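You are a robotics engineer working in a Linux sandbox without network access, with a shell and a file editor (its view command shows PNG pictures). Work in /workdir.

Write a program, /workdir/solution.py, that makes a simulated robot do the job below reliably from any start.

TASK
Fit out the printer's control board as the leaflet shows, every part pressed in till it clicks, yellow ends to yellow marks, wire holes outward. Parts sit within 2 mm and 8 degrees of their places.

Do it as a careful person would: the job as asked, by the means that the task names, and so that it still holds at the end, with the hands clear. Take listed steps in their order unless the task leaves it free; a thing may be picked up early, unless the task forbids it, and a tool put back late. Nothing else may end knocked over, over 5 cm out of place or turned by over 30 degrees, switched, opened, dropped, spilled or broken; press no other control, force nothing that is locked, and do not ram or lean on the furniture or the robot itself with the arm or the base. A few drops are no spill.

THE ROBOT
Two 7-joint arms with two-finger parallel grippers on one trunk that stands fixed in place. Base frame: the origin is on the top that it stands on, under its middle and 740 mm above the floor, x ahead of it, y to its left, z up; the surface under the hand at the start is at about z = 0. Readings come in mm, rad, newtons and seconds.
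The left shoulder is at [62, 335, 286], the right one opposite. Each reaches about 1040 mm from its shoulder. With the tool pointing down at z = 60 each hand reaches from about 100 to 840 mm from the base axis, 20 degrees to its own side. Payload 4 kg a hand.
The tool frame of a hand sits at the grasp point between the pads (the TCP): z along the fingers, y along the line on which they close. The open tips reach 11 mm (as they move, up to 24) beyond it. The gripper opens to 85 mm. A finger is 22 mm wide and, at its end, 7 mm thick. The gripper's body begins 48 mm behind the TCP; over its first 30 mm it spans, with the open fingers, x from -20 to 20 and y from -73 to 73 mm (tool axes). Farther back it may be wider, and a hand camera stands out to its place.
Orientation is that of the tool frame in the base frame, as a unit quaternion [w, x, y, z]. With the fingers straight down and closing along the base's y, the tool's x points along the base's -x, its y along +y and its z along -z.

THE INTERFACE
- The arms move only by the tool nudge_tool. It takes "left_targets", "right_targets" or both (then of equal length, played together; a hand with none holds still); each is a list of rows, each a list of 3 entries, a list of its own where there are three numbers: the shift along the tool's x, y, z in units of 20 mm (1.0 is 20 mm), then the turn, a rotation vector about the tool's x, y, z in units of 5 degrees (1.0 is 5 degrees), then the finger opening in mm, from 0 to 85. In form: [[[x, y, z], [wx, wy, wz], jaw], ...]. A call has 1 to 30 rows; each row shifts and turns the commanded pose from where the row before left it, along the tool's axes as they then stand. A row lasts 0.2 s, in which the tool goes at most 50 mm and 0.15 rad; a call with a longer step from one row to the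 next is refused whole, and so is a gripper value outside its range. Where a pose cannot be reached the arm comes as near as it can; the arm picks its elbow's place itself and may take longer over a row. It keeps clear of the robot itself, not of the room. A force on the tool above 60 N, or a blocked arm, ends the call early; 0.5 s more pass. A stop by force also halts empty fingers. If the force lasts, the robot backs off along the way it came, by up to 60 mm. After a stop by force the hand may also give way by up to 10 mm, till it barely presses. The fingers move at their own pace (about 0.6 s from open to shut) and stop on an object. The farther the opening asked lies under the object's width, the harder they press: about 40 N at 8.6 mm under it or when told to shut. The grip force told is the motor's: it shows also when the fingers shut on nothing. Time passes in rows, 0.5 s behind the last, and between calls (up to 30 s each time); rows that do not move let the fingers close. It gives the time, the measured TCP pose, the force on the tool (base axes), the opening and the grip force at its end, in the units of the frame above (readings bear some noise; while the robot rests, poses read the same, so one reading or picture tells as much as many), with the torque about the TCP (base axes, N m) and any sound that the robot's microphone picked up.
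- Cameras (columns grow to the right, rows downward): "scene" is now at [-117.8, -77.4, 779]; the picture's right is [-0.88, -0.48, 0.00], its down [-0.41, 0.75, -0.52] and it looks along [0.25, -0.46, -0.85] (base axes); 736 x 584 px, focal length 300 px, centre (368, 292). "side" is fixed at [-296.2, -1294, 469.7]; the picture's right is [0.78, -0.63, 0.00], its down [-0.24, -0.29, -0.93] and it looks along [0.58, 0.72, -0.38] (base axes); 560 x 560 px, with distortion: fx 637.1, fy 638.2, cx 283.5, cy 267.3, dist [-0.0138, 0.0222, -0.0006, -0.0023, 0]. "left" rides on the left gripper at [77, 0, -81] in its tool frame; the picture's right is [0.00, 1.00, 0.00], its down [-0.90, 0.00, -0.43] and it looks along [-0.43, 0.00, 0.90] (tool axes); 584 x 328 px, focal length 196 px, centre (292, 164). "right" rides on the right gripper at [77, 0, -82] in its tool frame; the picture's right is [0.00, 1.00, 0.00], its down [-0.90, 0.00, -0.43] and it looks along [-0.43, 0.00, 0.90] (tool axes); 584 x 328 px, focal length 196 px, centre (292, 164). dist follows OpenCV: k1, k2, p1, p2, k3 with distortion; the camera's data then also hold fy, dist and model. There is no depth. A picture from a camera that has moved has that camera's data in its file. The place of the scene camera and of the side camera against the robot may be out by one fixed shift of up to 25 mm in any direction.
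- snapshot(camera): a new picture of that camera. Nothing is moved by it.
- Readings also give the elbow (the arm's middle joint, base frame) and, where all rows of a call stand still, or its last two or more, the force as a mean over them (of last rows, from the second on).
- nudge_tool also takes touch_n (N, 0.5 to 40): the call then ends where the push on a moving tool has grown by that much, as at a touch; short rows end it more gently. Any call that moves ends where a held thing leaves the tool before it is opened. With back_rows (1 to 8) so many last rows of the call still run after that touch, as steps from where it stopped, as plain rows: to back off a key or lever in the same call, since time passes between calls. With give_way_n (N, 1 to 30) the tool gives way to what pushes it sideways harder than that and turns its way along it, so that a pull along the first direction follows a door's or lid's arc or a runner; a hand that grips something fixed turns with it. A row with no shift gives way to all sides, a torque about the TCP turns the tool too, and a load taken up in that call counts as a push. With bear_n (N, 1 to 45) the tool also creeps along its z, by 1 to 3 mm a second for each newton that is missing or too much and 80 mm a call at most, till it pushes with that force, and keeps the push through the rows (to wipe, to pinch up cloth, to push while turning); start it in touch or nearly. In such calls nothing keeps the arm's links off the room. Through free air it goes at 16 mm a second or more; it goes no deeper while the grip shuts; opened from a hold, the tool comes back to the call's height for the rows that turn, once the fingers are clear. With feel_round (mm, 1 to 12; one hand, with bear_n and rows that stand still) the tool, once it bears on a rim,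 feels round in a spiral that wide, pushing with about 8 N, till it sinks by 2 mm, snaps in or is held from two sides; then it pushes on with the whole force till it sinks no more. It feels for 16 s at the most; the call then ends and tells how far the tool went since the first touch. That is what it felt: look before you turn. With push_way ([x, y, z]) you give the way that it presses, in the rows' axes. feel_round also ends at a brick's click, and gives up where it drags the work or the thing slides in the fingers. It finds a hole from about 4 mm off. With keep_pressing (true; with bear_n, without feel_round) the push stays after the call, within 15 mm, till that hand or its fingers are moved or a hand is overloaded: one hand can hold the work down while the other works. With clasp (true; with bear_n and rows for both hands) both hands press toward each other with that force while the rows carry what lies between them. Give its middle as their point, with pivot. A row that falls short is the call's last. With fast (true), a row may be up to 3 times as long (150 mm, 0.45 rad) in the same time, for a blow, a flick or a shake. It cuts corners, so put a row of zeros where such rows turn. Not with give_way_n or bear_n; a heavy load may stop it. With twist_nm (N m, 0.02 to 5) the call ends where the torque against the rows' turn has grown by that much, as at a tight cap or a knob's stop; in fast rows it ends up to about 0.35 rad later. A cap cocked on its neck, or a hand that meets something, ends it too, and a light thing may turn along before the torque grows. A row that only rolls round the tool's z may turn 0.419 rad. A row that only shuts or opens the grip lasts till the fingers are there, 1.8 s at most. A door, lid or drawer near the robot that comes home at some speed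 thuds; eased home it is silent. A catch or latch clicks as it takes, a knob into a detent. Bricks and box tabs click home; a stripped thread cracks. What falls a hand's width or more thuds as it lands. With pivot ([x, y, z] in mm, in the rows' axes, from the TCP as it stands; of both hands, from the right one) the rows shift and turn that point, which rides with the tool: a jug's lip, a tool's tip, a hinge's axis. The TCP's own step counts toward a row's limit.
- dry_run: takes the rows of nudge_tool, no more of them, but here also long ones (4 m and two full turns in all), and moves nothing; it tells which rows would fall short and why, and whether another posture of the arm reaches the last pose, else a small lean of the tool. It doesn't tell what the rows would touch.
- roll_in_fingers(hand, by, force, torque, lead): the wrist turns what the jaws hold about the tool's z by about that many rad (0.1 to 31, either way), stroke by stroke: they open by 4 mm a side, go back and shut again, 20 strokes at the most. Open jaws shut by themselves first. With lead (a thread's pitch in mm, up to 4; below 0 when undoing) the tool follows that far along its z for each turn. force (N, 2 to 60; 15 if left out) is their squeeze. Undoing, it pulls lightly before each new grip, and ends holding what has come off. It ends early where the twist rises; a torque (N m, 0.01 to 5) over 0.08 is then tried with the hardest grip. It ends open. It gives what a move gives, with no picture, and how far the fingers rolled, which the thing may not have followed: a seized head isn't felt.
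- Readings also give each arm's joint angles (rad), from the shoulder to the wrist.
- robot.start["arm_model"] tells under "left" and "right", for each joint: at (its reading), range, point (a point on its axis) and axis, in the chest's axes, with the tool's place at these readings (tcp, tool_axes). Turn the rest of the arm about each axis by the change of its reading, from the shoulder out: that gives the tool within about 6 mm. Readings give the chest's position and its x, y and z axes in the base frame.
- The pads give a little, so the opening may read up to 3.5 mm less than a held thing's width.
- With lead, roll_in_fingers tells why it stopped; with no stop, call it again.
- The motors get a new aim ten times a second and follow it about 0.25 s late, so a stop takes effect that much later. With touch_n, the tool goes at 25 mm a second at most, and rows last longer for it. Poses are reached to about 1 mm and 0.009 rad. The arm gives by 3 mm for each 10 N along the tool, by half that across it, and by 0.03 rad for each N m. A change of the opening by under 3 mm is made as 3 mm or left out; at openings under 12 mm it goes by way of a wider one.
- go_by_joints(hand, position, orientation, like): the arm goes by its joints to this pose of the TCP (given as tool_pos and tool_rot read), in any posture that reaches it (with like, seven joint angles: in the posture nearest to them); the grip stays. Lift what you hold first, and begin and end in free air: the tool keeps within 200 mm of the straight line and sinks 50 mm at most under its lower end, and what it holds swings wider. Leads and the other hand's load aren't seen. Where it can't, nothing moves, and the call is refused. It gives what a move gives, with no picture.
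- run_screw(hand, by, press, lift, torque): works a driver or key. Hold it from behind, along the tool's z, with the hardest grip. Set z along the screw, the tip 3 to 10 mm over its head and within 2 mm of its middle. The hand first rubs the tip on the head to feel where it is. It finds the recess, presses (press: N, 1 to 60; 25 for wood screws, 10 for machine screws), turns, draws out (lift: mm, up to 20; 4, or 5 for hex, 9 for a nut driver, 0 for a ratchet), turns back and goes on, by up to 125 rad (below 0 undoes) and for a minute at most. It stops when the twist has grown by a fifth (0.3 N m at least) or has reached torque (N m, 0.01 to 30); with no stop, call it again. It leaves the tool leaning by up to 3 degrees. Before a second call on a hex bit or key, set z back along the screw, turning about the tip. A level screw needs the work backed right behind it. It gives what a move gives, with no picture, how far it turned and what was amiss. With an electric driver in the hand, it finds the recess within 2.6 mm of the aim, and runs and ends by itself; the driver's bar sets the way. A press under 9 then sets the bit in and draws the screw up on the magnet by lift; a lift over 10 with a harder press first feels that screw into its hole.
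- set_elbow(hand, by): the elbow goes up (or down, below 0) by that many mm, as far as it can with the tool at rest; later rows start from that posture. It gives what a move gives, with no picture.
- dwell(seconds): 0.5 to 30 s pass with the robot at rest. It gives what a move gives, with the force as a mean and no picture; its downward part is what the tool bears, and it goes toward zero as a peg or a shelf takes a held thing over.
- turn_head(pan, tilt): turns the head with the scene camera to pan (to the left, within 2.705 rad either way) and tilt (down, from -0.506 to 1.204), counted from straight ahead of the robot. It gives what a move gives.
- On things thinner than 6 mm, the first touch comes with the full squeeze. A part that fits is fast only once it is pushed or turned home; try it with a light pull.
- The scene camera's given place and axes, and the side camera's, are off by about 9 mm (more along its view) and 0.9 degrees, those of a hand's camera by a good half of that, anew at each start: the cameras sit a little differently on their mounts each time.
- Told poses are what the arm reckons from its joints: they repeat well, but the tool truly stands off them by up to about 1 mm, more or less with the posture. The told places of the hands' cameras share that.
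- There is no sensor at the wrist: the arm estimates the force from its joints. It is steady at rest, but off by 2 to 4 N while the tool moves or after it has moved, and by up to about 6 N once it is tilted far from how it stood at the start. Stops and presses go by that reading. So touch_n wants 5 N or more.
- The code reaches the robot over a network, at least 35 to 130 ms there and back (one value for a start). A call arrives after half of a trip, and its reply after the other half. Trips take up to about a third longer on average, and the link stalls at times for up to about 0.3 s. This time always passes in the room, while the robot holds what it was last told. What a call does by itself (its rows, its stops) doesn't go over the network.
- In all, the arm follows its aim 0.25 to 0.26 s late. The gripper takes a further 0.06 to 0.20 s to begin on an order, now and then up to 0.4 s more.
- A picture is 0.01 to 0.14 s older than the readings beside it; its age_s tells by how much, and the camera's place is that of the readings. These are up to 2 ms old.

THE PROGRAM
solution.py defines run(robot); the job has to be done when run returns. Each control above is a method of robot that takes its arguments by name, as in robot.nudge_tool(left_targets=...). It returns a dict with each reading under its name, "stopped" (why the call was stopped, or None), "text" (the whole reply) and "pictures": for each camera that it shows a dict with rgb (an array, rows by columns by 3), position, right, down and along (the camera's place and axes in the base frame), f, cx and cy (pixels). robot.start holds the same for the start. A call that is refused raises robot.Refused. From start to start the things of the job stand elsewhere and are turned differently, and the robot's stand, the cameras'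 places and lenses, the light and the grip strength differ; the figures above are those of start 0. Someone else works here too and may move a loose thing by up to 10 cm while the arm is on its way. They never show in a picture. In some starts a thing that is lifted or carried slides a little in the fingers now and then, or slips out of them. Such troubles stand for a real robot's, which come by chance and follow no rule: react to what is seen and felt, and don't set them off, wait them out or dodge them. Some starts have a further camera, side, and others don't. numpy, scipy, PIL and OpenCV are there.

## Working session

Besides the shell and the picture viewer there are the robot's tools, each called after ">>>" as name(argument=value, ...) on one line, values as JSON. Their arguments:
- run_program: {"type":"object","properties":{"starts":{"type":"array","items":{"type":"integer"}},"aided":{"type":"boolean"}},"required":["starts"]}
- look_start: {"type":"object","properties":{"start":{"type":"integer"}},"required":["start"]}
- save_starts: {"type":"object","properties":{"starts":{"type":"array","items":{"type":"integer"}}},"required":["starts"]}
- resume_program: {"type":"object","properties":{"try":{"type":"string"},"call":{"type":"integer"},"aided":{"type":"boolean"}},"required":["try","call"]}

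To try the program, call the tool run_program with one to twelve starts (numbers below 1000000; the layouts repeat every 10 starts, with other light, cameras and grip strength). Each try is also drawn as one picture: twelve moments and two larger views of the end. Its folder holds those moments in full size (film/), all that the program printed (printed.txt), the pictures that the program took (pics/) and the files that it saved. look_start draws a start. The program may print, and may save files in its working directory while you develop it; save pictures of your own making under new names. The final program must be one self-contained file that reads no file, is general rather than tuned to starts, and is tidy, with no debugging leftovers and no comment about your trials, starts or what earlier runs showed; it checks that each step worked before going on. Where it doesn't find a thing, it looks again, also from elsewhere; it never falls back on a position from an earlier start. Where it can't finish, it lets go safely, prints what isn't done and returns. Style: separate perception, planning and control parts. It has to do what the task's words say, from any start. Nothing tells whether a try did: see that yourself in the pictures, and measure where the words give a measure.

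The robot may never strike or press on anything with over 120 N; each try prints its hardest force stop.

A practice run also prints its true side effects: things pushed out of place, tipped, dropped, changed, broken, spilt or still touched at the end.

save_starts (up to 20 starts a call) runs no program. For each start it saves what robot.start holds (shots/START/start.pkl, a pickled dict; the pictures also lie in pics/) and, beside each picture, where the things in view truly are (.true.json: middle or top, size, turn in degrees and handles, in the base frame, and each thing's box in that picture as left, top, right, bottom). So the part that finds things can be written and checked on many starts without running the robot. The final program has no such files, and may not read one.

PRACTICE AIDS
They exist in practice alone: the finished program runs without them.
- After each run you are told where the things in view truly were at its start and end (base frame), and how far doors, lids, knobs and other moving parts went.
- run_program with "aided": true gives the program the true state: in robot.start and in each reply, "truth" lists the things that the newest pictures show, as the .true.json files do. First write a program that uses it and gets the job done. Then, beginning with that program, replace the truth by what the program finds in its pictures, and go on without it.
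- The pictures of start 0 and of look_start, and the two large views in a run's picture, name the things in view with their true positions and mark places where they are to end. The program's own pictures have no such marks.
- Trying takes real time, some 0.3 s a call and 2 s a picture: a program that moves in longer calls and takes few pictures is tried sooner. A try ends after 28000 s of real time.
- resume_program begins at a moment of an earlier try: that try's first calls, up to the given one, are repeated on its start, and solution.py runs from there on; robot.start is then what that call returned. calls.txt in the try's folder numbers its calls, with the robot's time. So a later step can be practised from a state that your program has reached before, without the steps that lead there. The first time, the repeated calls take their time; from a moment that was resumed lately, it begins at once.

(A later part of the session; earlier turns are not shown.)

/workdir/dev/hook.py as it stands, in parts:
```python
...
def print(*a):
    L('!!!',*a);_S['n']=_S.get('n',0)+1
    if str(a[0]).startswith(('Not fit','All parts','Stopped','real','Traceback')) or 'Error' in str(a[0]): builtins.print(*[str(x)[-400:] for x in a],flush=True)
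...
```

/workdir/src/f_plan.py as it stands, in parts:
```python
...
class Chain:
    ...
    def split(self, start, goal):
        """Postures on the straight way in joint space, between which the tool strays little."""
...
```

```bash
cd /workdir; awk '$2>1590 && $2<2100' runs/043_start152/calls.txt | awk '{printf "%s:%s:%s ", $1,$2,substr($4,1,2)} END{print ""}'; ls runs/043_start152/pics | head -4; cat runs/043_start152/pics/$(ls runs/043_start152/pics | grep json | sed -n 30p)
```

```text
768:1594.5:go 769:1602.1:go 770:1603.2:nu 771:1603.3:sn 772:1604.6:nu 773:1608.6:go 774:1610.9:go 775:1611.7:nu 776:1611.8:sn 777:1613.4:nu 778:1613.5:sn 779:1614.9:go 780:1617.2:go 781:1618.2:nu 782:1618.3:sn 783:1620.0:nu 784:1620.1:sn 785:1624.2:go 786:1627.9:go 787:1629.0:nu 788:1629.1:sn 789:1630.5:nu 790:1633.4:go 791:1635.5:go 792:1637.9:go 793:1641.5:go 794:1642.7:nu 795:1642.9:sn 796:1644.2:nu 797:1647.3:go 798:1650.0:go 799:1651.6:go 800:1654.8:go 801:1655.7:nu 802:1655.8:sn 803:1661.4:go 804:1664.1:go 805:1664.9:nu 806:1666.0:nu 807:1668.9:go 808:1671.7:go 809:1674.3:go 810:1676.9:go 811:1678.2:go 812:1679.2:nu 813:1679.3:sn 814:1681.7:nu 815:1681.8:sn 816:1682.7:nu 817:1684.4:nu 818:1686.0:nu 819:1687.2:dr 820:1689.6:nu 821:1693.8:nu 822:1695.9:se 823:1698.5:nu 824:1699.7:nu 825:1701.4:nu 826:1701.5:sn 827:1703.2:nu 828:1708.7:go 829:1711.4:go 830:1715.1:go 831:1720.0:go 832:1720.9:nu 833:1722.5:nu 834:1729.6:go 835:1736.0:go 836:1737.4:go 837:1738.4:nu 838:1738.5:sn 839:1740.9:nu 840:1741.1:sn 841:1742.2:nu 842:1743.6:nu 843:1745.2:nu 844:1746.2:dr 845:1748.5:nu 846:1751.5:nu 847:1751.6:sn 848:1752.4:dr 849:1754.5:nu 850:1754.6:sn 851:1756.7:nu 852:1756.8:sn 853:1758.7:nu 854:1759.5:nu 855:1760.3:nu 856:1761.8:nu 857:1763.2:nu 858:1764.0:nu 859:1764.8:nu 860:1765.7:nu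 861:1767.3:nu 862:1769.0:nu 863:1769.8:nu 864:1771.2:nu 865:1772.1:nu 866:1774.1:go 867:1774.2:sn 868:1782.7:go 869:1784.0:go 870:1785.1:nu 871:1785.2:sn 872:1788.2:nu 873:1789.4:nu 874:1791.3:go 875:1794.1:go 876:1798.2:go 877:1801.5:go 878:1802.5:nu 879:1802.6:sn 880:1804.9:nu 881:1805.1:sn 882:1806.2:nu 883:1807.8:nu 884:1809.6:nu 885:1810.6:dr 886:1813.4:nu 887:1814.6:nu 888:1816.0:nu 889:1817.7:nu 890:1818.5:nu 891:1819.8:nu 892:1819.9:sn 893:1821.7:nu 894:1821.8:sn 895:1823.4:nu 896:1823.6:sn 897:1824.8:nu 898:1825.1:sn 899:1838.7:nu 900:1839.8:nu 901:1843.5:go 902:1846.2:go 903:1849.2:go 904:1852.1:go 905:1853.4:go 906:1854.4:nu 907:1854.6:sn 908:1856.9:nu 909:1857.0:sn 910:1858.8:nu 911:1860.5:nu 912:1861.1:dr 913:1863.6:nu 914:1863.7:sn 915:1864.6:dr 916:1866.3:nu 917:1866.5:sn 918:1868.3:nu 919:1868.4:sn 920:1869.7:nu 921:1870.5:nu 922:1871.3:nu 923:1872.8:nu 924:1873.6:nu 925:1874.5:nu 926:1875.3:nu 927:1876.9:nu 928:1878.5:nu 929:1880.0:nu 930:1880.9:nu 931:1882.6:go 932:1890.8:go 933:1899.1:go 934:1900.7:go 935:1901.5:nu 936:1901.7:sn 937:1909.7:go 938:1909.8:sn 939:1912.3:nu 940:1919.0:go 941:1920.0:nu 942:1920.2:sn 943:1922.5:nu 944:1922.6:sn 945:1924.2:nu 946:1925.8:nu 947:1926.9:dr 948:1931.2:nu 949:1934.6:nu 950:1934.7:sn 951:1936.1:dr 952:1937.8:nu 953:1939.7:nu 954:1939.8:sn 955:1941.8:nu 956:1941.9:sn 957:1943.3:nu 958:1944.1:nu 959:1945.0:nu 960:1946.5:nu 961:1947.3:nu 962:1948.2:nu 963:1949.0:nu 964:1950.6:nu 965:1952.3:nu 966:1953.1:nu 967:1954.5:nu 968:1955.5:nu 969:1956.8:go 970:1958.5:go 971:1959.9:go 972:1961.0:nu 973:1961.1:sn 974:1962.7:nu 975:1962.8:sn 976:1964.1:nu 977:1966.4:go 978:1967.4:nu 979:1967.5:sn 980:1973.7:nu 981:1975.0:nu 982:1977.3:go 983:1979.2:go 984:1981.1:go 985:1986.9:go 986:1992.8:go 987:1993.8:nu 988:1993.9:sn 989:1996.3:nu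 990:1996.4:sn 991:1997.8:nu 992:1999.4:nu 993:2001.0:nu 994:2002.5:dr 995:2005.6:nu 996:2009.2:nu 997:2009.3:sn 998:2012.8:nu 999:2014.0:nu 1000:2015.6:nu 1001:2015.7:sn 1002:2017.1:nu 1003:2021.3:go 1004:2025.5:go 1005:2026.7:nu 1006:2027.5:nu 1007:2027.6:sn 1008:2030.0:nu 1009:2030.2:sn 1010:2031.7:nu 1011:2033.3:nu 1012:2035.0:nu 1013:2036.5:dr 1014:2040.5:nu 1015:2044.2:nu 1016:2046.1:se 1017:2050.1:nu 1018:2051.6:se 1019:2051.8:sn 1020:2053.1:dr 1021:2055.1:nu 1022:2055.2:sn 1023:2057.3:nu 1024:2057.4:sn 1025:2059.3:nu 1026:2060.1:nu 1027:2060.9:nu 1028:2062.3:nu 1029:2063.2:nu 1030:2064.0:nu 1031:2064.8:nu 1032:2066.5:nu 1033:2068.1:nu 1034:2068.9:nu 1035:2070.6:nu 1036:2071.6:nu 1037:2074.4:go 1038:2078.4:go 1039:2083.6:go 1040:2084.6:nu 1041:2084.8:sn 1042:2086.2:nu 1043:2091.8:go 1044:2093.6:go 1045:2094.6:nu 1046:2094.8:sn 1047:2096.0:nu 1048:2098.7:go 1049:2099.8:nu 1050:2099.9:sn 
000_left.json
000_left.png
000_right.json
000_right.png
{"position": [315.8, -747.2, 106.6], "right": [-0.8656, -0.5007, -0.0036], "down": [-0.3532, 0.6055, 0.7132], "along": [-0.3549, 0.6186, -0.7009], "f": 196.1, "cx": 292.0, "cy": 164.0, "age_s": 0.127}
```

```bash
cd /workdir; python3 - <<'E'
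import cv2,numpy as np,glob,os,json
fs=sorted(glob.glob('runs/043_start152/pics/*.png'),key=lambda f:int(os.path.basename(f).split('_')[0]))
sn=[l.split() for l in open('runs/043_start152/calls.txt') if 'snapshot' in l]
fs=[f for f in fs if not os.path.basename(f).startswith('000')]
print(len(fs),len(sn))
sel=[(f,s) for f,s in zip(fs,sn) if 1590<float(s[1])<2090]
print(len(sel))
ims=[]
for f,s in sel:
    im=cv2.imread(f); im=cv2.resize(im,(292,164),interpolation=cv2.INTER_AREA)
    cv2.putText(im,f'{s[0]} {os.path.basename(f)[:6]}',(4,14),0,0.45,(0,255,255),1);ims.append(im)
while len(ims)%6: ims.append(ims[0]*0)
cv2.imwrite('pics/m.png',np.vstack([np.hstack(ims[i:i+6]) for i in range(0,len(ims),6)]))
E
```

```text
238 238
49
```

View /workdir/pics/m.png

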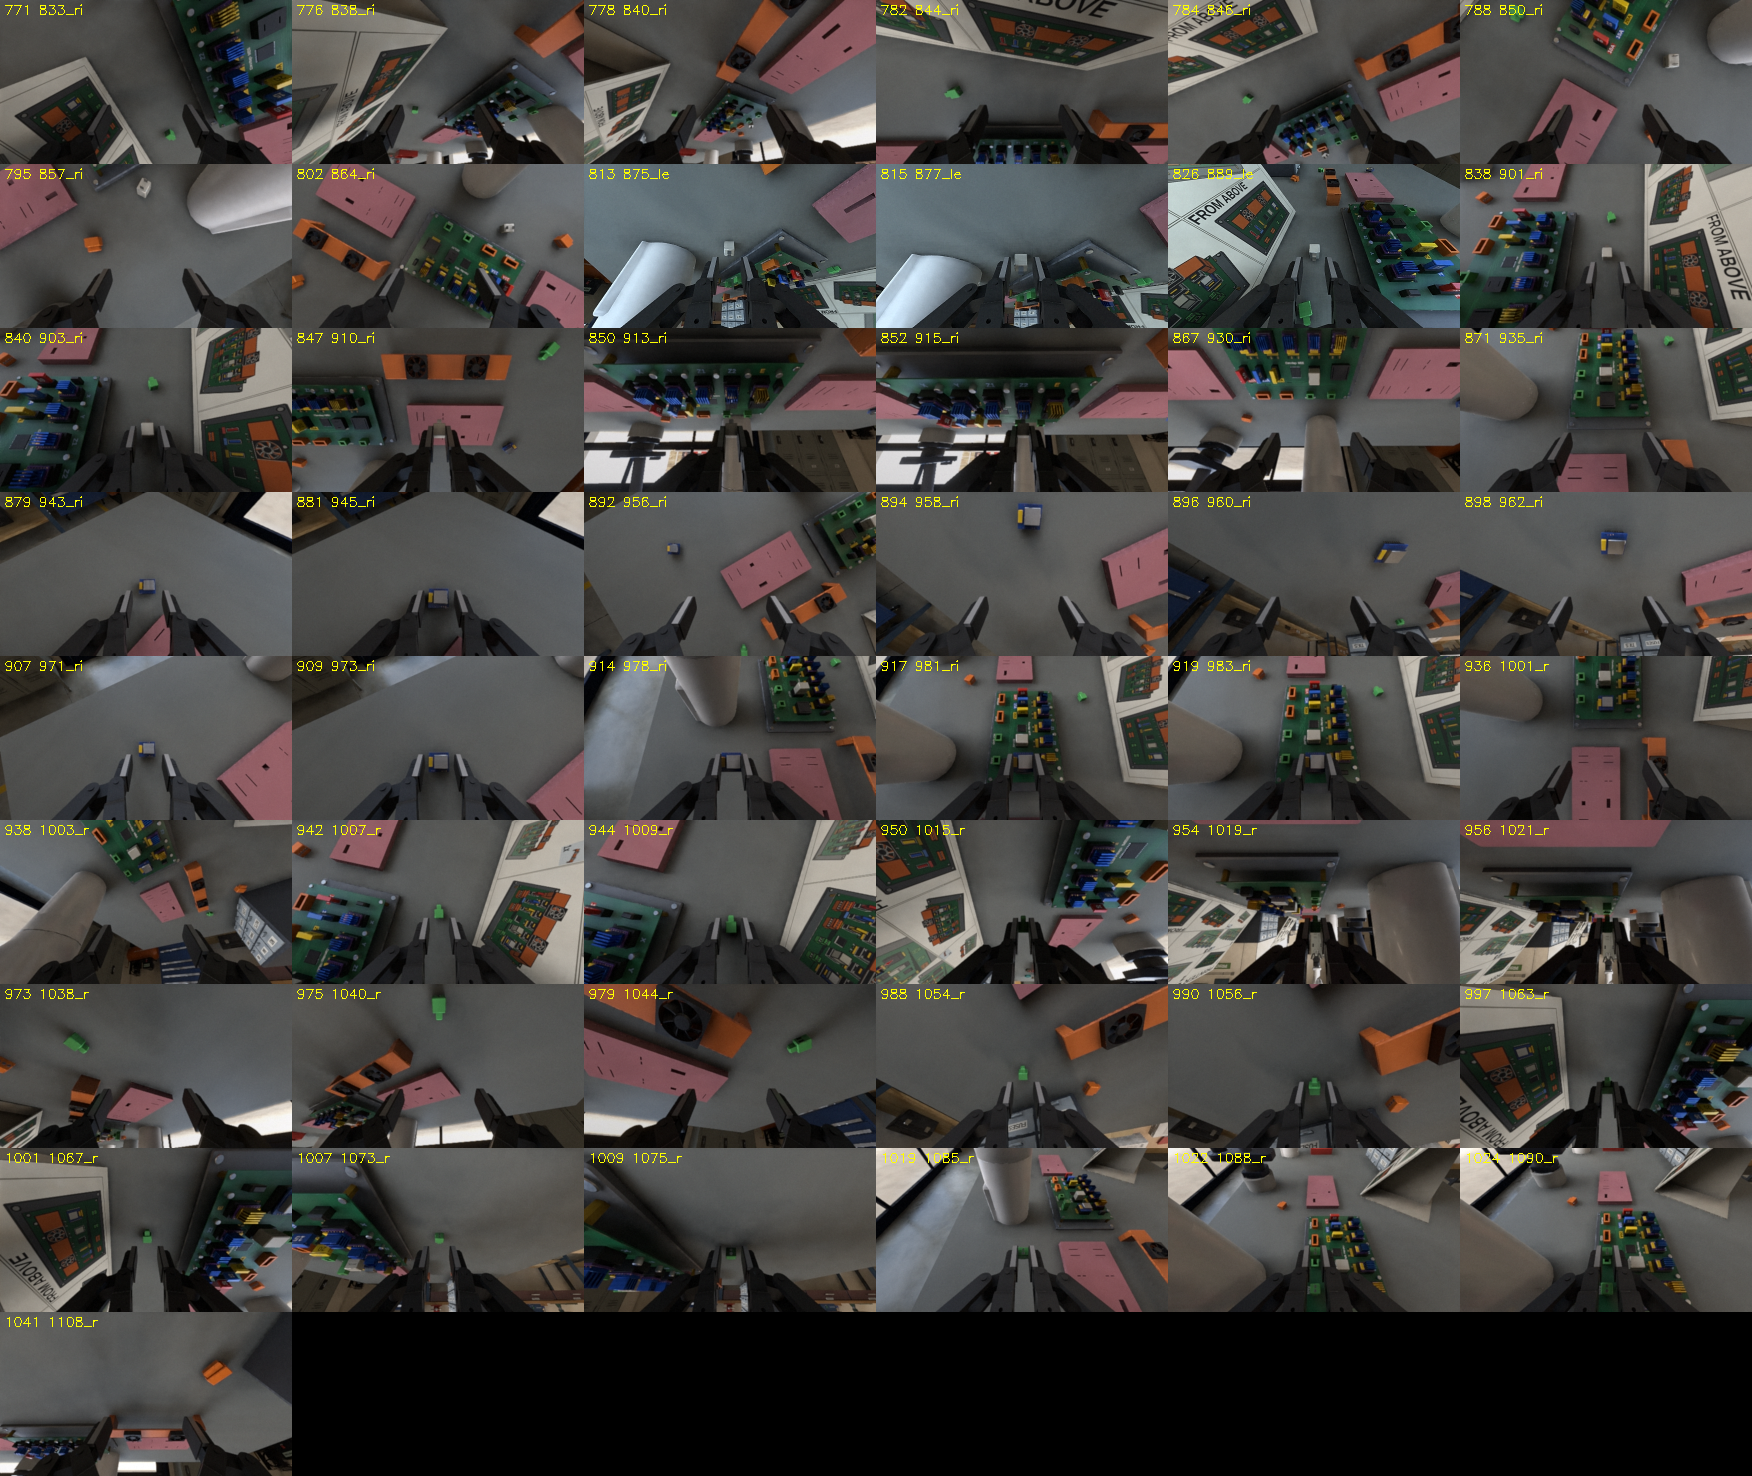

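```bash
cd /workdir; cat src/e_scene.py
```

```text
# ======================================================================================
# Perception: the bench top, the furniture, the holders and the board
# ======================================================================================

STEP = 4.0
XS, YS = np.arange(-100, 640, STEP), np.arange(-1100, 1100, STEP)
GRID = np.dstack([*np.meshgrid(XS, YS), np.zeros((len(YS), len(XS)))])
BOARD_HEIGHT, CABINET_TOP, FURNITURE_TOP, WORK_SPAN = 25.6, 190.0, 280.0, 540.0


def from_above(view, mask, z=0.0):
    """A mask laid onto the level plane at height z; zero where the picture doesn't show that plane."""
    points = GRID + z * EZ
    pixels = view.project(points).astype(np.float32)
    pixels[apply(inverse(view.camera), points)[..., 2] < 20] = -9
    return cv2.remap((mask * view.free).astype(np.float32), pixels, None, cv2.INTER_LINEAR)


def votes(views, test, z):
    """For each cell of the plane, the share of the views of it in which its colour passes the test."""
    passed = sum(from_above(view, test(view.rgb), z) for view in views)
    return passed / (sum(from_above(view, 1, z) for view in views) + 0.1)


def cover(view, outlines, margin=0):
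    """Mask of what convex things, given by their corners, cover in the picture."""
    mask = np.zeros(view.rgb.shape[:2], np.uint8)
    for corners in outlines:
        if apply(inverse(view.camera), corners)[:, 2].max() > 5:
            cv2.fillConvexPoly(mask, cv2.convexHull(np.rint(view.project(corners).clip(-3e4, 3e4)).astype(np.int32)), 1)
    return grown(mask, margin)


def grown(mask, margin):
    return cv2.dilate(mask.astype(np.uint8), np.ones((2 * margin + 1,) * 2, np.uint8)) > 0


def opened(mask, size):
    return ndimage.binary_opening(mask, np.ones((size, size), bool))


def colourfulness(rgb):
    return np.ptp(rgb, axis=-1) / (rgb.mean(-1) + 0.25)


def is_pink(rgb):
    r, g, b = np.moveaxis(smooth(rgb, 0.7), -1, 0)
    return (r > 1.17 * g) & (r < 2.3 * g) & (b > 1.01 * g) & (r > 1.08 * b)


def is_orange(rgb):
    r, g, b = np.moveaxis(rgb, -1, 0)
    return (r > 1.35 * g) & (g > 1.3 * b)


def is_white(rgb):
    return (rgb.min(-1) > 1.3) & (rgb[..., 2] < 1.1 * rgb[..., 0])


def bare_top(view):
    """Mask of the bare bench top: the even grey that runs on from the open zone before the robot.

    A bright area has to be larger than a white part's face.
    """
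    soft = smooth(view.rgb, 1.0)
    level = np.log(soft + 0.1)
    slope = np.hypot(cv2.Sobel(level, cv2.CV_32F, 1, 0), cv2.Sobel(level, cv2.CV_32F, 0, 1)).max(-1) / 8
    grey = (colourfulness(soft) < 0.18) & (view.free > 0)
    if not grey.any():
        return grey
    even = grey & (slope < max(0.018, 2.6 * np.median(slope[grey])))
    count, labels = cv2.connectedComponents(opened(even, 3).astype(np.uint8), connectivity=4)
    bright = np.bincount(labels.ravel(), soft.min(-1).ravel() - 1.3, count) > 0
    keep = np.bincount(labels[in_open_zone(view)], minlength=count) > np.where(bright, 4000, 300)
    keep[0] = False
    return grown(keep[labels], 1) & grey


def board_outline(views, yaws):
    """Where the circuit board's green lies best in the views, as a pose that may be off by half a turn."""
    green, white = votes(views, is_board_green, BOARD_HEIGHT), votes(views, is_white, BOARD_HEIGHT)
    around = np.dstack([*np.meshgrid(*[np.arange(-38, 39) * STEP] * 2), np.zeros((77, 77))])
    best = (-np.inf, None)
    for yaw in yaws:
        beyond = (np.abs(apply(turn(EZ, -yaw), around)) - BOARD.high[0])[..., :2].max(-1)
        inside, ring = ((m / m.sum()).astype(np.float32) for m in (beyond < 0, (beyond > 0) & (beyond < 24)))
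        score = cv2.filter2D(green, -1, inside - ring) - cv2.filter2D(white, -1, ring)
        cell = np.unravel_index(score.argmax(), score.shape)
        best = max(best, (score[cell], shift(GRID[cell] + BOARD_HEIGHT * EZ) @ turn(EZ, yaw)), key=lambda b: b[0])
    return best[1] if best[0] > 0.25 else None


def find_board(views):
    """The board's pose from far views of the whole bench, or None."""
    outline = board_outline(views, range(0, 180, 4))
    if outline is None:
        return None
    view = max(views, key=lambda v: (v.shows(apply(outline, BOARD.outline)).sum(), -np.linalg.norm((v.camera - outline)[:3, 3])))
    outline = board_outline([view], [np.degrees(untwist(outline)[5])]) if len(views) > 1 else outline
    fits = [fit_pose(BOARD, at, [view], [2, 1, 0.5], held_near(at, 8, (1, 1, 4)), true_colours=True)
            for at in (outline, outline @ turn(EZ, 180))]
    return min(fits, key=lambda fit: fit[2][0].mean_cost())[0]


def board_in_view(shape, view, board):
    """The best fit of the board to one view whose camera is not well known, and the weight that it deserves."""
    outline = board_outline([view], [np.degrees(untwist(board)[5])])
    starts = [at for at in (board, outline) if at is not None and apart(at, board)[0] < 45]
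    rough = [fit_pose(shape, at, [view], [3, 1.5], held_near(at, 15, (1, 1, 2)), true_colours=True) for at in starts]
    at = min(rough, key=lambda fit: fit[2][0].mean_cost())[0]
    at, info, _ = fit_pose(shape, at, [view], [0.7, 0], held_near(at, 15, (1, 1, 2)))
    return at, np.linalg.cholesky(info / 2 + info.T / 2 + 1e-6 * np.eye(6)).T / 1.5


def calibrate(shape, views, board, board_doubt):
    """From views of the board by one hand: its camera's mount, the board's pose and the camera's blur."""
    seen = [(view, *board_in_view(shape, view, board)) for view in views]
    level = shift(*board[:2, 3], BOARD_HEIGHT) @ turn(EZ, np.degrees(untwist(board)[5]))
    doubts = np.r_[8, 8, 8, 0.01, 0.01, 0.01, board_doubt, board_doubt, 0.15, 0.002, 0.002, board_doubt / 150]

    def misfit(x):
        mount, at = CAMERA_MOUNT @ twist(x[:6]), level @ twist(x[6:])
        return np.concatenate([x / doubts] + [weight @ untwist(inverse(view.tool @ mount @ inverse(view.camera) @ fit) @ at)
                                              for view, fit, weight in seen])
    x = least_squares(misfit, np.zeros(12), x_scale=doubts, loss='cauchy', f_scale=4).x

    def blur_cost(blur):
        return sum(Comparison(replace(view, blur=blur), view.window(apply(at, shape.outline), 4), [(shape, at)]).cost()
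                   for view, at, _ in seen[:2])
    return CAMERA_MOUNT @ twist(x[:6]), level @ twist(x[6:]), min((0.45, 0.6, 0.8, 1.0, 1.25, 1.6), key=blur_cost)


def find_holders(views):
    """Poses of the pink parts holders."""
    share = votes(views, is_pink, HOLDER.high[0, 2])
    pink = opened(share > 0.55, 3)
    count, labels, stats, _ = cv2.connectedComponentsWithStats(grown(pink, 1).astype(np.uint8))

    def covered(at):
        return share[(np.abs(apply(inverse(at), GRID)[..., :2]) < HOLDER.high[0, :2]).all(-1)].sum()
    holders = []
    for label in range(1, count):
        if stats[label, cv2.CC_STAT_AREA] * STEP ** 2 > 8000:
            (x, y), (w, h), angle = cv2.minAreaRect(GRID[(labels == label) & pink][:, :2].astype(np.float32))
            at = max((shift(x, y, 0) @ turn(EZ, angle + 90 * (w > h)) @ shift(0, along, 0) for along in range(-45, 46, 3)), key=covered)
            near = [view for view in views if view.shows(apply(at, HOLDER.outline)).sum() >= 3]
            holders.append(fit_pose(HOLDER, at, near, [2, 0.7], held_near(at, (4, 4, 0.3), (0.1, 0.1, 3)))[0])
    return holders


class TopMap:
    """Which cells of the bench top have been seen bare, and where furniture stands on the rest."""

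    def __init__(self):
        self.surveyed, self.green, self.orange = np.zeros((3, *GRID.shape[:2]), bool)
        self.times_bare = np.zeros(GRID.shape[:2], int)

    @property
    def bare(self):
        return self.times_bare > 0

    def add(self, view, bare):
        self.times_bare += from_above(view, bare) > 0.9

    def add_survey(self, view):
        """From a view that looks straight down. Other views only sharpen the furniture's edges."""
        self.surveyed |= from_above(view, bare_top(view)) > 0.9
        self.green |= from_above(view, is_board_green(view.rgb)) > 0.5
        self.orange |= from_above(view, is_orange(view.rgb)) > 0.5

    def spots(self, middle):
        """Points near the middle with bare top all round them."""
        near = (GRID[..., 0] > 40) & (GRID[..., 0] < 460) & (np.abs(GRID[..., 1] - middle) < 420)
        return GRID[::6, ::6][(~grown(~self.bare, 6) & near)[::6, ::6]][:, :2]

    def unexplained(self, middle, known):
        """Points of the work area that have not been seen bare and where nothing is known to be."""
        cells = ~self.bare & (GRID[..., 0] > OPEN_ZONE[0] - 20) & (GRID[..., 0] < 500) & (np.abs(GRID[..., 1] - middle) < WORK_SPAN)
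        cells[cells] = known.clearance(np.c_[GRID[cells], np.zeros(cells.sum())] + (0, 0, 6, 0)) > 5
        return GRID[opened(cells, 3)]

    def furniture(self, low_things):
        """Solids for all that is not bare or known to be low: a slope for the leaflet, upright blocks for the rest."""
        unknown = ~self.surveyed & ~(grown(self.surveyed, 4) & (self.times_bare > 1)) & (GRID[..., 0] > OPEN_ZONE[1] - 40)
        unknown[unknown] = low_things.clearance(np.c_[GRID[unknown], np.zeros(unknown.sum())] + (0, 0, 4, 0)) > 6
        upright, solids = np.ones(len(YS), bool), Solids()
        leaflet = self._leaflet(self._front(unknown))
        if leaflet:
            at, half = leaflet
            upright = np.abs(YS - at[1, 3]) > half + 8
            solids += Solids.block((0, -half, 0), (160, half, 320), at @ turn(EY, 30))
            solids += Solids.block((150, -half - 20, 0), (320, half + 20, FURNITURE_TOP), at)
        front, start = ndimage.grey_opening(self._front(unknown & ~grown(opened(self.orange, 2), 3)), 21), 0
        for row in range(1, len(YS) + 1):
            if row == len(YS) or upright[row] != upright[start] or np.ptp(front[start:row + 1]) > 2 * STEP:
                if upright[start]:
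                    solids += stepped_block(front[start:row].min() - 8, YS[start] - STEP / 2, YS[row - 1] + STEP / 2)
                start = row
        return solids

    @staticmethod
    def _front(unknown):
        """For each row of cells, how far ahead the first wide thing begins."""
        return XS[opened(unknown | (XS >= XS[-15]), 15).argmax(1)]

    def _leaflet(self, front):
        """The pose and half the length of the straight foot line under the leaflet's green pictures, or None."""
        behind = GRID[..., 0] - front[:, None]
        pictures = ndimage.uniform_filter1d((self.green & (behind > 0) & (behind < 160)).any(1) * 1.0, 101)
        if pictures.max() < 0.35:
            return None
        middle = np.median(YS[pictures > 0.9 * pictures.max()])
        near, best = np.abs(YS - middle) < 170, (0, None)
        for slope, x in itertools.product(np.arange(-0.3, 0.3, 0.01), np.arange(front[near].min(), front[near].min() + 60, 2)):
            off = front - x - slope * (YS - middle)
            best = max(best, ((np.abs(off[near]) < 4).sum() - (off[near] < -8).sum(), (slope, x, off)), key=lambda b: b[0])
        if best[0] < 0.3 * near.sum():
            return None
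        slope, x, off = best[1]
        labels, _ = ndimage.label(ndimage.binary_closing(np.abs(off) < 10, np.ones(9, bool)))
        first, last = YS[(labels == np.bincount(labels[near], labels[near] > 0).argmax()) & (np.abs(YS - middle) < 310)][[0, -1]]
        y = (first + last) / 2
        return shift(x + slope * (y - middle), y, 0) @ turn(EZ, -np.degrees(np.arctan(slope))), (last - first) / 2 + 12


def stepped_block(front, y0, y1):
    """Room for a drawer cabinet from `front` on, and for something taller that leans back."""
    return Solids.block((front, y0, 0), (900, y1, CABINET_TOP)) + Solids.block((front + 110, y0, 0), (900, y1, FURNITURE_TOP))
```

```bash
cd /workdir; cat src/d_camera.py | sed -n 1,93p; for n in 1063 1067 1073 1075 1085 1088; do echo $n $(cat runs/043_start152/pics/${n}_right.json); done; cat dev/extra.py dev/extra_resume.py dev/load.py dev/py dev/lg; ls -d runs/04[01]_start*2
```

```text
CAMERA_MOUNT = shift(77, 0, -81.5) @ turn(EY, -25.5) @ turn(EZ, 90)
OPEN_ZONE = (-40, 330)


def tip_reach(gap):
    """How far the finger tips stand beyond the TCP; they swing on links of 57.5 mm."""
    return np.sqrt(57.5 ** 2 - (gap / 2 - 5.7) ** 2) - 33.0


def gripper_blocks(gap):
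    """Convex blocks, in the tool frame, that cover the gripper as its camera sees it. The pads come first."""
    y, z = gap / 2, tip_reach(gap)

    def prism(x, *outline):
        return np.array([(side * x, *corner) for side in (-1, 1) for corner in outline])
    finger = [prism(11, (y, z), (y + 7, z), (y + 7, z - 38), (y, z - 38)),
              prism(7.5, (y + 6, z - 3), (y + 10, z - 4), (y + 14, z - 25), (y + 19, z - 42), (y + 6, z - 52)),
              prism(13.5, (y + 2, z - 41), (y + 8, z - 34), (y + 28, z - 44), (y + 33, z - 50), (y + 4, z - 57)),
              prism(19.5, (y + 1, z - 44), (y + 8, z - 38), (y + 15, z - 45), (20, -84), (6, -80)),
              prism(8, (y + 21, z - 47), (y + 33, z - 45), (74 + y / 20, -72), (58, -95), (20, -80))]
    return [block * (1, side, 1) for block in finger for side in (1, -1)] + [prism(30, (-38, -62), (38, -62), (38, -90), (-38, -90))]


def clear_of_gripper(view, margin):
    """Mask of the pixels that the gripper leaves free."""
    hidden = np.zeros(view.rgb.shape[:2], np.uint8)
    for block in gripper_blocks(view.gap):
        cv2.fillConvexPoly(hidden, cv2.convexHull(np.rint(view.project(apply(view.tool, block))).astype(np.int32)), 1)
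    return 1 - cv2.dilate(hidden, np.ones((2 * margin + 1,) * 2, np.uint8)).astype(np.float32)


def all_pixels(view):
    return np.dstack(np.meshgrid(*map(np.arange, view.rgb.shape[1::-1])))


def in_open_zone(view):
    """Mask of the pixels that look at the strip before the robot where no furniture stands."""
    x = view.on_plane(all_pixels(view), 0)[..., 0]
    return (x > OPEN_ZONE[0]) & (x < OPEN_ZONE[1])


def hide_balls(view, balls):
    """Takes what the balls cover out of the view's free pixels."""
    rays = view.rays(all_pixels(view))
    rays /= np.linalg.norm(rays, axis=-1, keepdims=True)
    for *centre, radius in balls - np.r_[view.camera[:3, 3], 0]:
        view.free[rays @ centre > np.sqrt(max(np.dot(centre, centre) - radius ** 2, 900))] = 0


class HandCamera:
    """What has been found out about a hand's camera."""

    def __init__(self, hand):
        self.hand, self.mount, self.blur, self.calibrated = hand, CAMERA_MOUNT.copy(), 0.7, False
        self.grey, self.greys, self.shifts = np.full(3, 95.0), [], []

    def _tool_pose(self, picture, reading):
        """The camera's told pose is finer than the hand's, but off by a fixed shift in the hand and one in the base."""
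        left, _, right = np.linalg.svd(np.c_[picture['right'], picture['down'], picture['along']])
        tool = pose(left @ right, picture['position']) @ inverse(CAMERA_MOUNT)
        self.shifts.append(np.c_[1.5 * tool[:3, :3], np.eye(3), (reading - tool)[:3, 3]])
        rows = np.vstack(self.shifts)
        both = least_squares(lambda x: np.r_[(rows[:, :6] @ x - rows[:, 6]) / 0.3, x], np.zeros(6), loss='soft_l1').x
        return shift(self.shifts[-1][:, :6] @ both) @ tool

    def _find_grey(self, view):
        """The bench top's colour in a picture; exposure and light keep it near what it was in the others."""
        top = view.rgb[(view.free > 0) & in_open_zone(view) & (np.ptp(view.rgb, axis=-1) < 0.2 * view.rgb.max(-1))]
        settled = len(self.greys) > 2
        usual = np.median(self.greys, axis=0) if settled else self.grey
        top = top[top.mean(-1) > 0.62 * usual.mean() * settled]
        if len(top) < 8000:
            return usual
        self.greys.append(np.median(top, axis=0))
        return usual * np.clip(self.greys[-1].mean() / usual.mean(), 0.75, 1.35) if settled else self.greys[-1]

    def view(self, picture, tool_reading, gap, robot_balls):
        """The picture with its colours taken against the bench top's grey."""
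        tool = self._tool_pose(picture, tool_reading)
        view = View(np.float32(picture['rgb']), tool @ self.mount, picture['f'],
                    np.array([picture['cx'], picture['cy']]) - 0.5, self.blur, tool, gap, self.hand)
        view.free = clear_of_gripper(view, 3)
        hide_balls(view, robot_balls)
        self.grey = self._find_grey(view)
        view.rgb /= np.float32(self.grey)
        return view

    def revised(self, view):
        """An earlier view with the camera as it is known now."""
        view = replace(view, camera=view.tool @ self.mount, blur=self.blur)
        return replace(view, free=view.free * clear_of_gripper(view, 3))
1063 {"position": [380.5, -373.8, 120.3], "right": [-1.0, -0.005, -0.0049], "down": [-0.0069, 0.8162, 0.5779], "along": [0.0011, 0.5779, -0.8162], "f": 196.1, "cx": 292.0, "cy": 164.0, "age_s": 0.127}
1067 {"position": [380.9, -378.8, 130.8], "right": [-1.0, -0.0051, -0.0056], "down": [-0.0073, 0.8166, 0.5772], "along": [0.0016, 0.5773, -0.8166], "f": 196.1, "cx": 292.0, "cy": 164.0, "age_s": 0.129}
1073 {"position": [377.6, -141.6, 92.5], "right": [0.9998, 0.0201, 0.0074], "down": [0.0056, -0.5775, 0.8164], "along": [0.0207, -0.8161, -0.5774], "f": 196.1, "cx": 292.0, "cy": 164.0, "age_s": 0.11}
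1075 {"position": [380.7, -151.3, 57.1], "right": [1.0, 0.0106, -0.0029], "down": [0.0082, -0.5516, 0.8341], "along": [0.0072, -0.834, -0.5516], "f": 196.1, "cx": 292.0, "cy": 164.0, "age_s": 0.14}
1085 {"position": [91.9, -532.1, 199.2], "right": [1.0, 0.0051, 0.0041], "down": [0.0066, -0.825, -0.5651], "along": [0.0006, 0.5651, -0.825], "f": 196.1, "cx": 292.0, "cy": 164.0, "age_s": 0.127}
1088 {"position": [198.6, -358.4, 199.5], "right": [1.0, 0.0068, 0.0011], "down": [0.0061, -0.8095, -0.5872], "along": [-0.0031, 0.5872, -0.8095], "f": 196.1, "cx": 292.0, "cy": 164.0, "age_s": 0.124}
wrap(FineHandling,'_offset',lambda r,t,s,g:L('   depth',np.round(r[1],1),'at',untwist(inverse(g)@s.arm.tool@s.held)*DEG))
_rel=Handling._release
def _r(s,o,about=None):
    if about is not None: L('   final',untwist(inverse(about)@s.arm.tool@s.held)*DEG,'open',o)
    _rel(s,o,about)
Handling._release=_r
wrap(G,'way_up',lambda r,t,*a:len(r)>1 and L('   WAYUP',r[0],f'{t:.1f}s'))
def _sh(m,t,P):
    n=D('shift',(P.bench,P.motions,P.hand_costs,P.part,m))
    if m is None: return L(' MOVE rough none',n,P.part.name,P.part.centre,f'{t:.1f}s')
    L(' MOVE rough',n,P.part.name,P.part.centre,m.hand,f'tilt {tilt_of(m.start@m.grasp.tool):.0f} w {m.grasp.handle.width:.1f} cost {m.cost:.1f}',m.end[:2,3],f'{t:.1f}s',_truth(P.part.centre))
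wrap(ShiftPlanner,'next_move',_sh)
LIMIT=3300
_nm=Job._next_move
def _n(s,seat):
    if time.time()-_T0>LIMIT: raise RuntimeError('time limit')
    if s.spent[seat]>13: s.spent[seat]=99
    try: _nm(s,seat)
    except (ValueError,cv2.error): print(traceback.format_exc()[-900:]);raise
Job._next_move=_n
_gj=Arm._go_by_joints
def _g(s,q):
    q0=s.joints;n=_S['calls'];r=_gj(s,q)
    if _S['calls']>n+1 or np.abs(s.joints-q).max()>0.45: L('    JOINTS',s.hand,'refused' if _S['calls']>n+1 else 'other',q0.round(2).tolist(),q.round(2).tolist(),s.joints.round(2).tolist(),s.gap)
    return r
Arm._go_by_joints=_g
_he=Arm.hold_elbow_up
def _h(s,height):
    z=s.chain.forward(s.joints)[0][0,3,2];t=s.tool;_he(s,height);L(f'    ELBOW plan {height:.0f} was {z:.0f} now {s.chain.forward(s.joints)[0][0,3,2]:.0f} tool {apart(t,s.tool)[0]:.1f}')
Arm.hold_elbow_up=_h
wrap(FineHandling,'_offset',lambda r,t,s,g:L('   depth',np.round(r[1],1),'at',untwist(inverse(g)@s.arm.tool@s.held)*DEG))
_rel=Handling._release
def _r(s,o,about=None):
    if about is not None: L('   final',untwist(inverse(about)@s.arm.tool@s.held)*DEG,'open',o)
    _rel(s,o,about)
Handling._release=_r
wrap(G,'way_up',lambda r,t,*a:len(r)>1 and L('   WAYUP',r[0],f'{t:.1f}s'))
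def _sh(m,t,P):
    n=D('shift',(P.bench,P.motions,P.hand_costs,P.part,m))
    if m is None: return L(' MOVE rough none',n,P.part.name,P.part.centre,f'{t:.1f}s')
    L(' MOVE rough',n,P.part.name,P.part.centre,m.hand,f'tilt {tilt_of(m.start@m.grasp.tool):.0f} w {m.grasp.handle.width:.1f} cost {m.cost:.1f}',m.end[:2,3],f'{t:.1f}s',_truth(P.part.centre))
wrap(ShiftPlanner,'next_move',_sh)
LIMIT=3300
_nm=Job._next_move
def _n(s,seat):
    if time.time()-_T0>LIMIT: raise RuntimeError('time limit')
    if s.spent[seat]>13: s.spent[seat]=99
    try: _nm(s,seat)
    except (ValueError,cv2.error): print(traceback.format_exc()[-900:]);raise
Job._next_move=_n
_gj=Arm._go_by_joints
def _g(s,q):
    q0=s.joints;n=_S['calls'];r=_gj(s,q)
    if _S['calls']>n+1 or np.abs(s.joints-q).max()>0.45: L('    JOINTS',s.hand,'refused' if _S['calls']>n+1 else 'other',q0.round(2).tolist(),q.round(2).tolist(),s.joints.round(2).tolist(),s.gap)
    return r
Arm._go_by_joints=_g

# ---- experiment: resume with steps <= DONE fitted
DONE=4
_cal0=Scout.calibrate
def _cal(s,hand):
    if not s.bench.seated():
        for seat in JOB.spent:
            if seat.step<=DONE: s.bench.parts.append(Part(s.bench.board@seat.pose,kind=seat.kind,seat=seat,checked=True,size=np.zeros(2),likeness={k:0. for k in KINDS}))
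    r=_cal0(s,hand)
    for p in s.bench.seated(): p.pose=s.bench.board@p.seat.pose
    return r
Scout.calibrate=_cal
_w0=Job.work
def _w(s):
    G['JOB']=s
    s.spent={k:(99 if k.step>DONE+1 else 0) for k in s.spent}
    _w0(s)
Job.work=_w
def _ns(s): return next((x for x in s.spent if x.label=='RADIO' and not s.bench.is_filled(x) and s.spent[x]<12),None)
Job._next_seat=_ns
_j0=Job.__init__
def _j(s,robot):
    robot.start=dict(robot.start)
    robot.start['pictures']={'scene':robot.r.snapshot(camera='scene')['pictures']['scene']}
    if 'arm_model' not in robot.start: robot.start['arm_model']=pickle.load(open('/workdir/shots/0/start.pkl','rb'))['arm_model']
    _j0(s,robot)
Job.__init__=_j
import os
os.environ["OMP_NUM_THREADS"]=os.environ["OPENBLAS_NUM_THREADS"]="1"
"""executes the src files in one namespace (development)"""
import glob,pickle,os,time
def _load(g,upto='z'):
    for f in sorted(glob.glob('/workdir/src/*.py')):
        if os.path.basename(f)[0]<=upto: exec(compile(open(f).read(),f,'exec'),g)
_load(globals())
np.set_printoptions(precision=2,suppress=True,linewidth=170)
_a=np.radians(25.5)
NOM=pose(np.array([[0,1,0],[-np.cos(_a),0,-np.sin(_a)],[-np.sin(_a),0,np.cos(_a)]]).T,(77,0,-81.5))
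def shots(run,tags=None):
    D=[pickle.load(open(f,'rb')) for f in sorted(glob.glob(f'/workdir/runs/{run}*/shot*.pkl'))]
    return [d for d in D if tags is None or d['tag'] in tags.split(',')]
def told(d):
    u,_,v=np.linalg.svd(np.c_[d['right'],d['down'],d['along']]); return pose(u@v,d['position'])
def mkview(d,corr=np.eye(4),blur=.6,grey=None):
    rgb=d['rgb'].astype('f')
    if grey is None:
        hsv=cv2.cvtColor(d['rgb'],cv2.COLOR_RGB2HSV)[:190]; m=(hsv[...,1]<45)&(hsv[...,2]>60)&(hsv[...,2]<170)
        grey=np.median(rgb[:190][m],0)
    free=np.ones(rgb.shape[:2],'f');free[190:]=0
    T=told(d)
    return View(rgb/np.float32(grey),T@corr,d['f'],np.array([d['cx']-.5,d['cy']-.5]),blur,T@inverse(NOM),d['state'][d['hand']+'_finger_gap'],d['hand'],free)
def show(cs,out,scale=4,cols=2,size=None):
    ims=[]
    for c in cs:
        im=np.hstack([c.image,c.drawn,1+c.left*c.trust[...,None]*1.5]);s=scale if size is None else size/c.image.shape[0]
        ims.append(cv2.resize((np.clip(im/2.2,0,1)**.8*255).astype('u1')[...,::-1],None,fx=s,fy=s,interpolation=cv2.INTER_CUBIC))
    tile(ims,out,cols)
def tile(ims,out,cols):
    h=max(i.shape[0] for i in ims);w=max(i.shape[1] for i in ims);rows=(len(ims)+cols-1)//cols
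    M=np.zeros((rows*h,cols*w,3),np.uint8)
    for k,i in enumerate(ims): M[k//cols*h:k//cols*h+i.shape[0],k%cols*w:k%cols*w+i.shape[1]]=i
    cv2.imwrite('/workdir/pics/'+out,M)
exec(open('/workdir/dev/store.py').read())
DEG=np.r_[1,1,1,57.3,57.3,57.3]
def pic(v): return (np.clip(v.rgb/2.2,0,1)**.8*255).astype('u1')[...,::-1]
def rundir(r): 
    a=str(r).split('.');return glob.glob(f'/workdir/runs/{int(a[0]):03d}_start'+(a[1] if a[1:] else '*'))[0]
def dd(r,n): return undump(glob.glob(f"{rundir(r)}/d{int(n):03d}_*.pkl")[0])
#!/bin/bash
PYTHONPATH=$PYTHONPATH:/workdir/dev exec python3 "$@"
#!/bin/bash
# lg 18.10 from to
r=${1%.*};s=${1#*.}
sed -n "$2,$3p" /workdir/runs/$(printf %03d $r)_start$s/log.txt | grep -v " swing<\|_views<_any\|open_to<\| park<" | sed -e 's/  */ /g' -e 's/\[ /[/g' -e 's/ \]/]/g' -e "s/{'touch_n': \([0-9]*\)}/t\1/" -e 's/stopped in row [0-9]* ([a-z]* hand)/STOP/' -e 's/: the force on the tool changed by.*}//' -e 's/<carry_out//' -e 's/np.float[0-9]*//g' | cut -c1-${W:-210}
runs/040_start102
runs/040_start82
runs/041_start112
```

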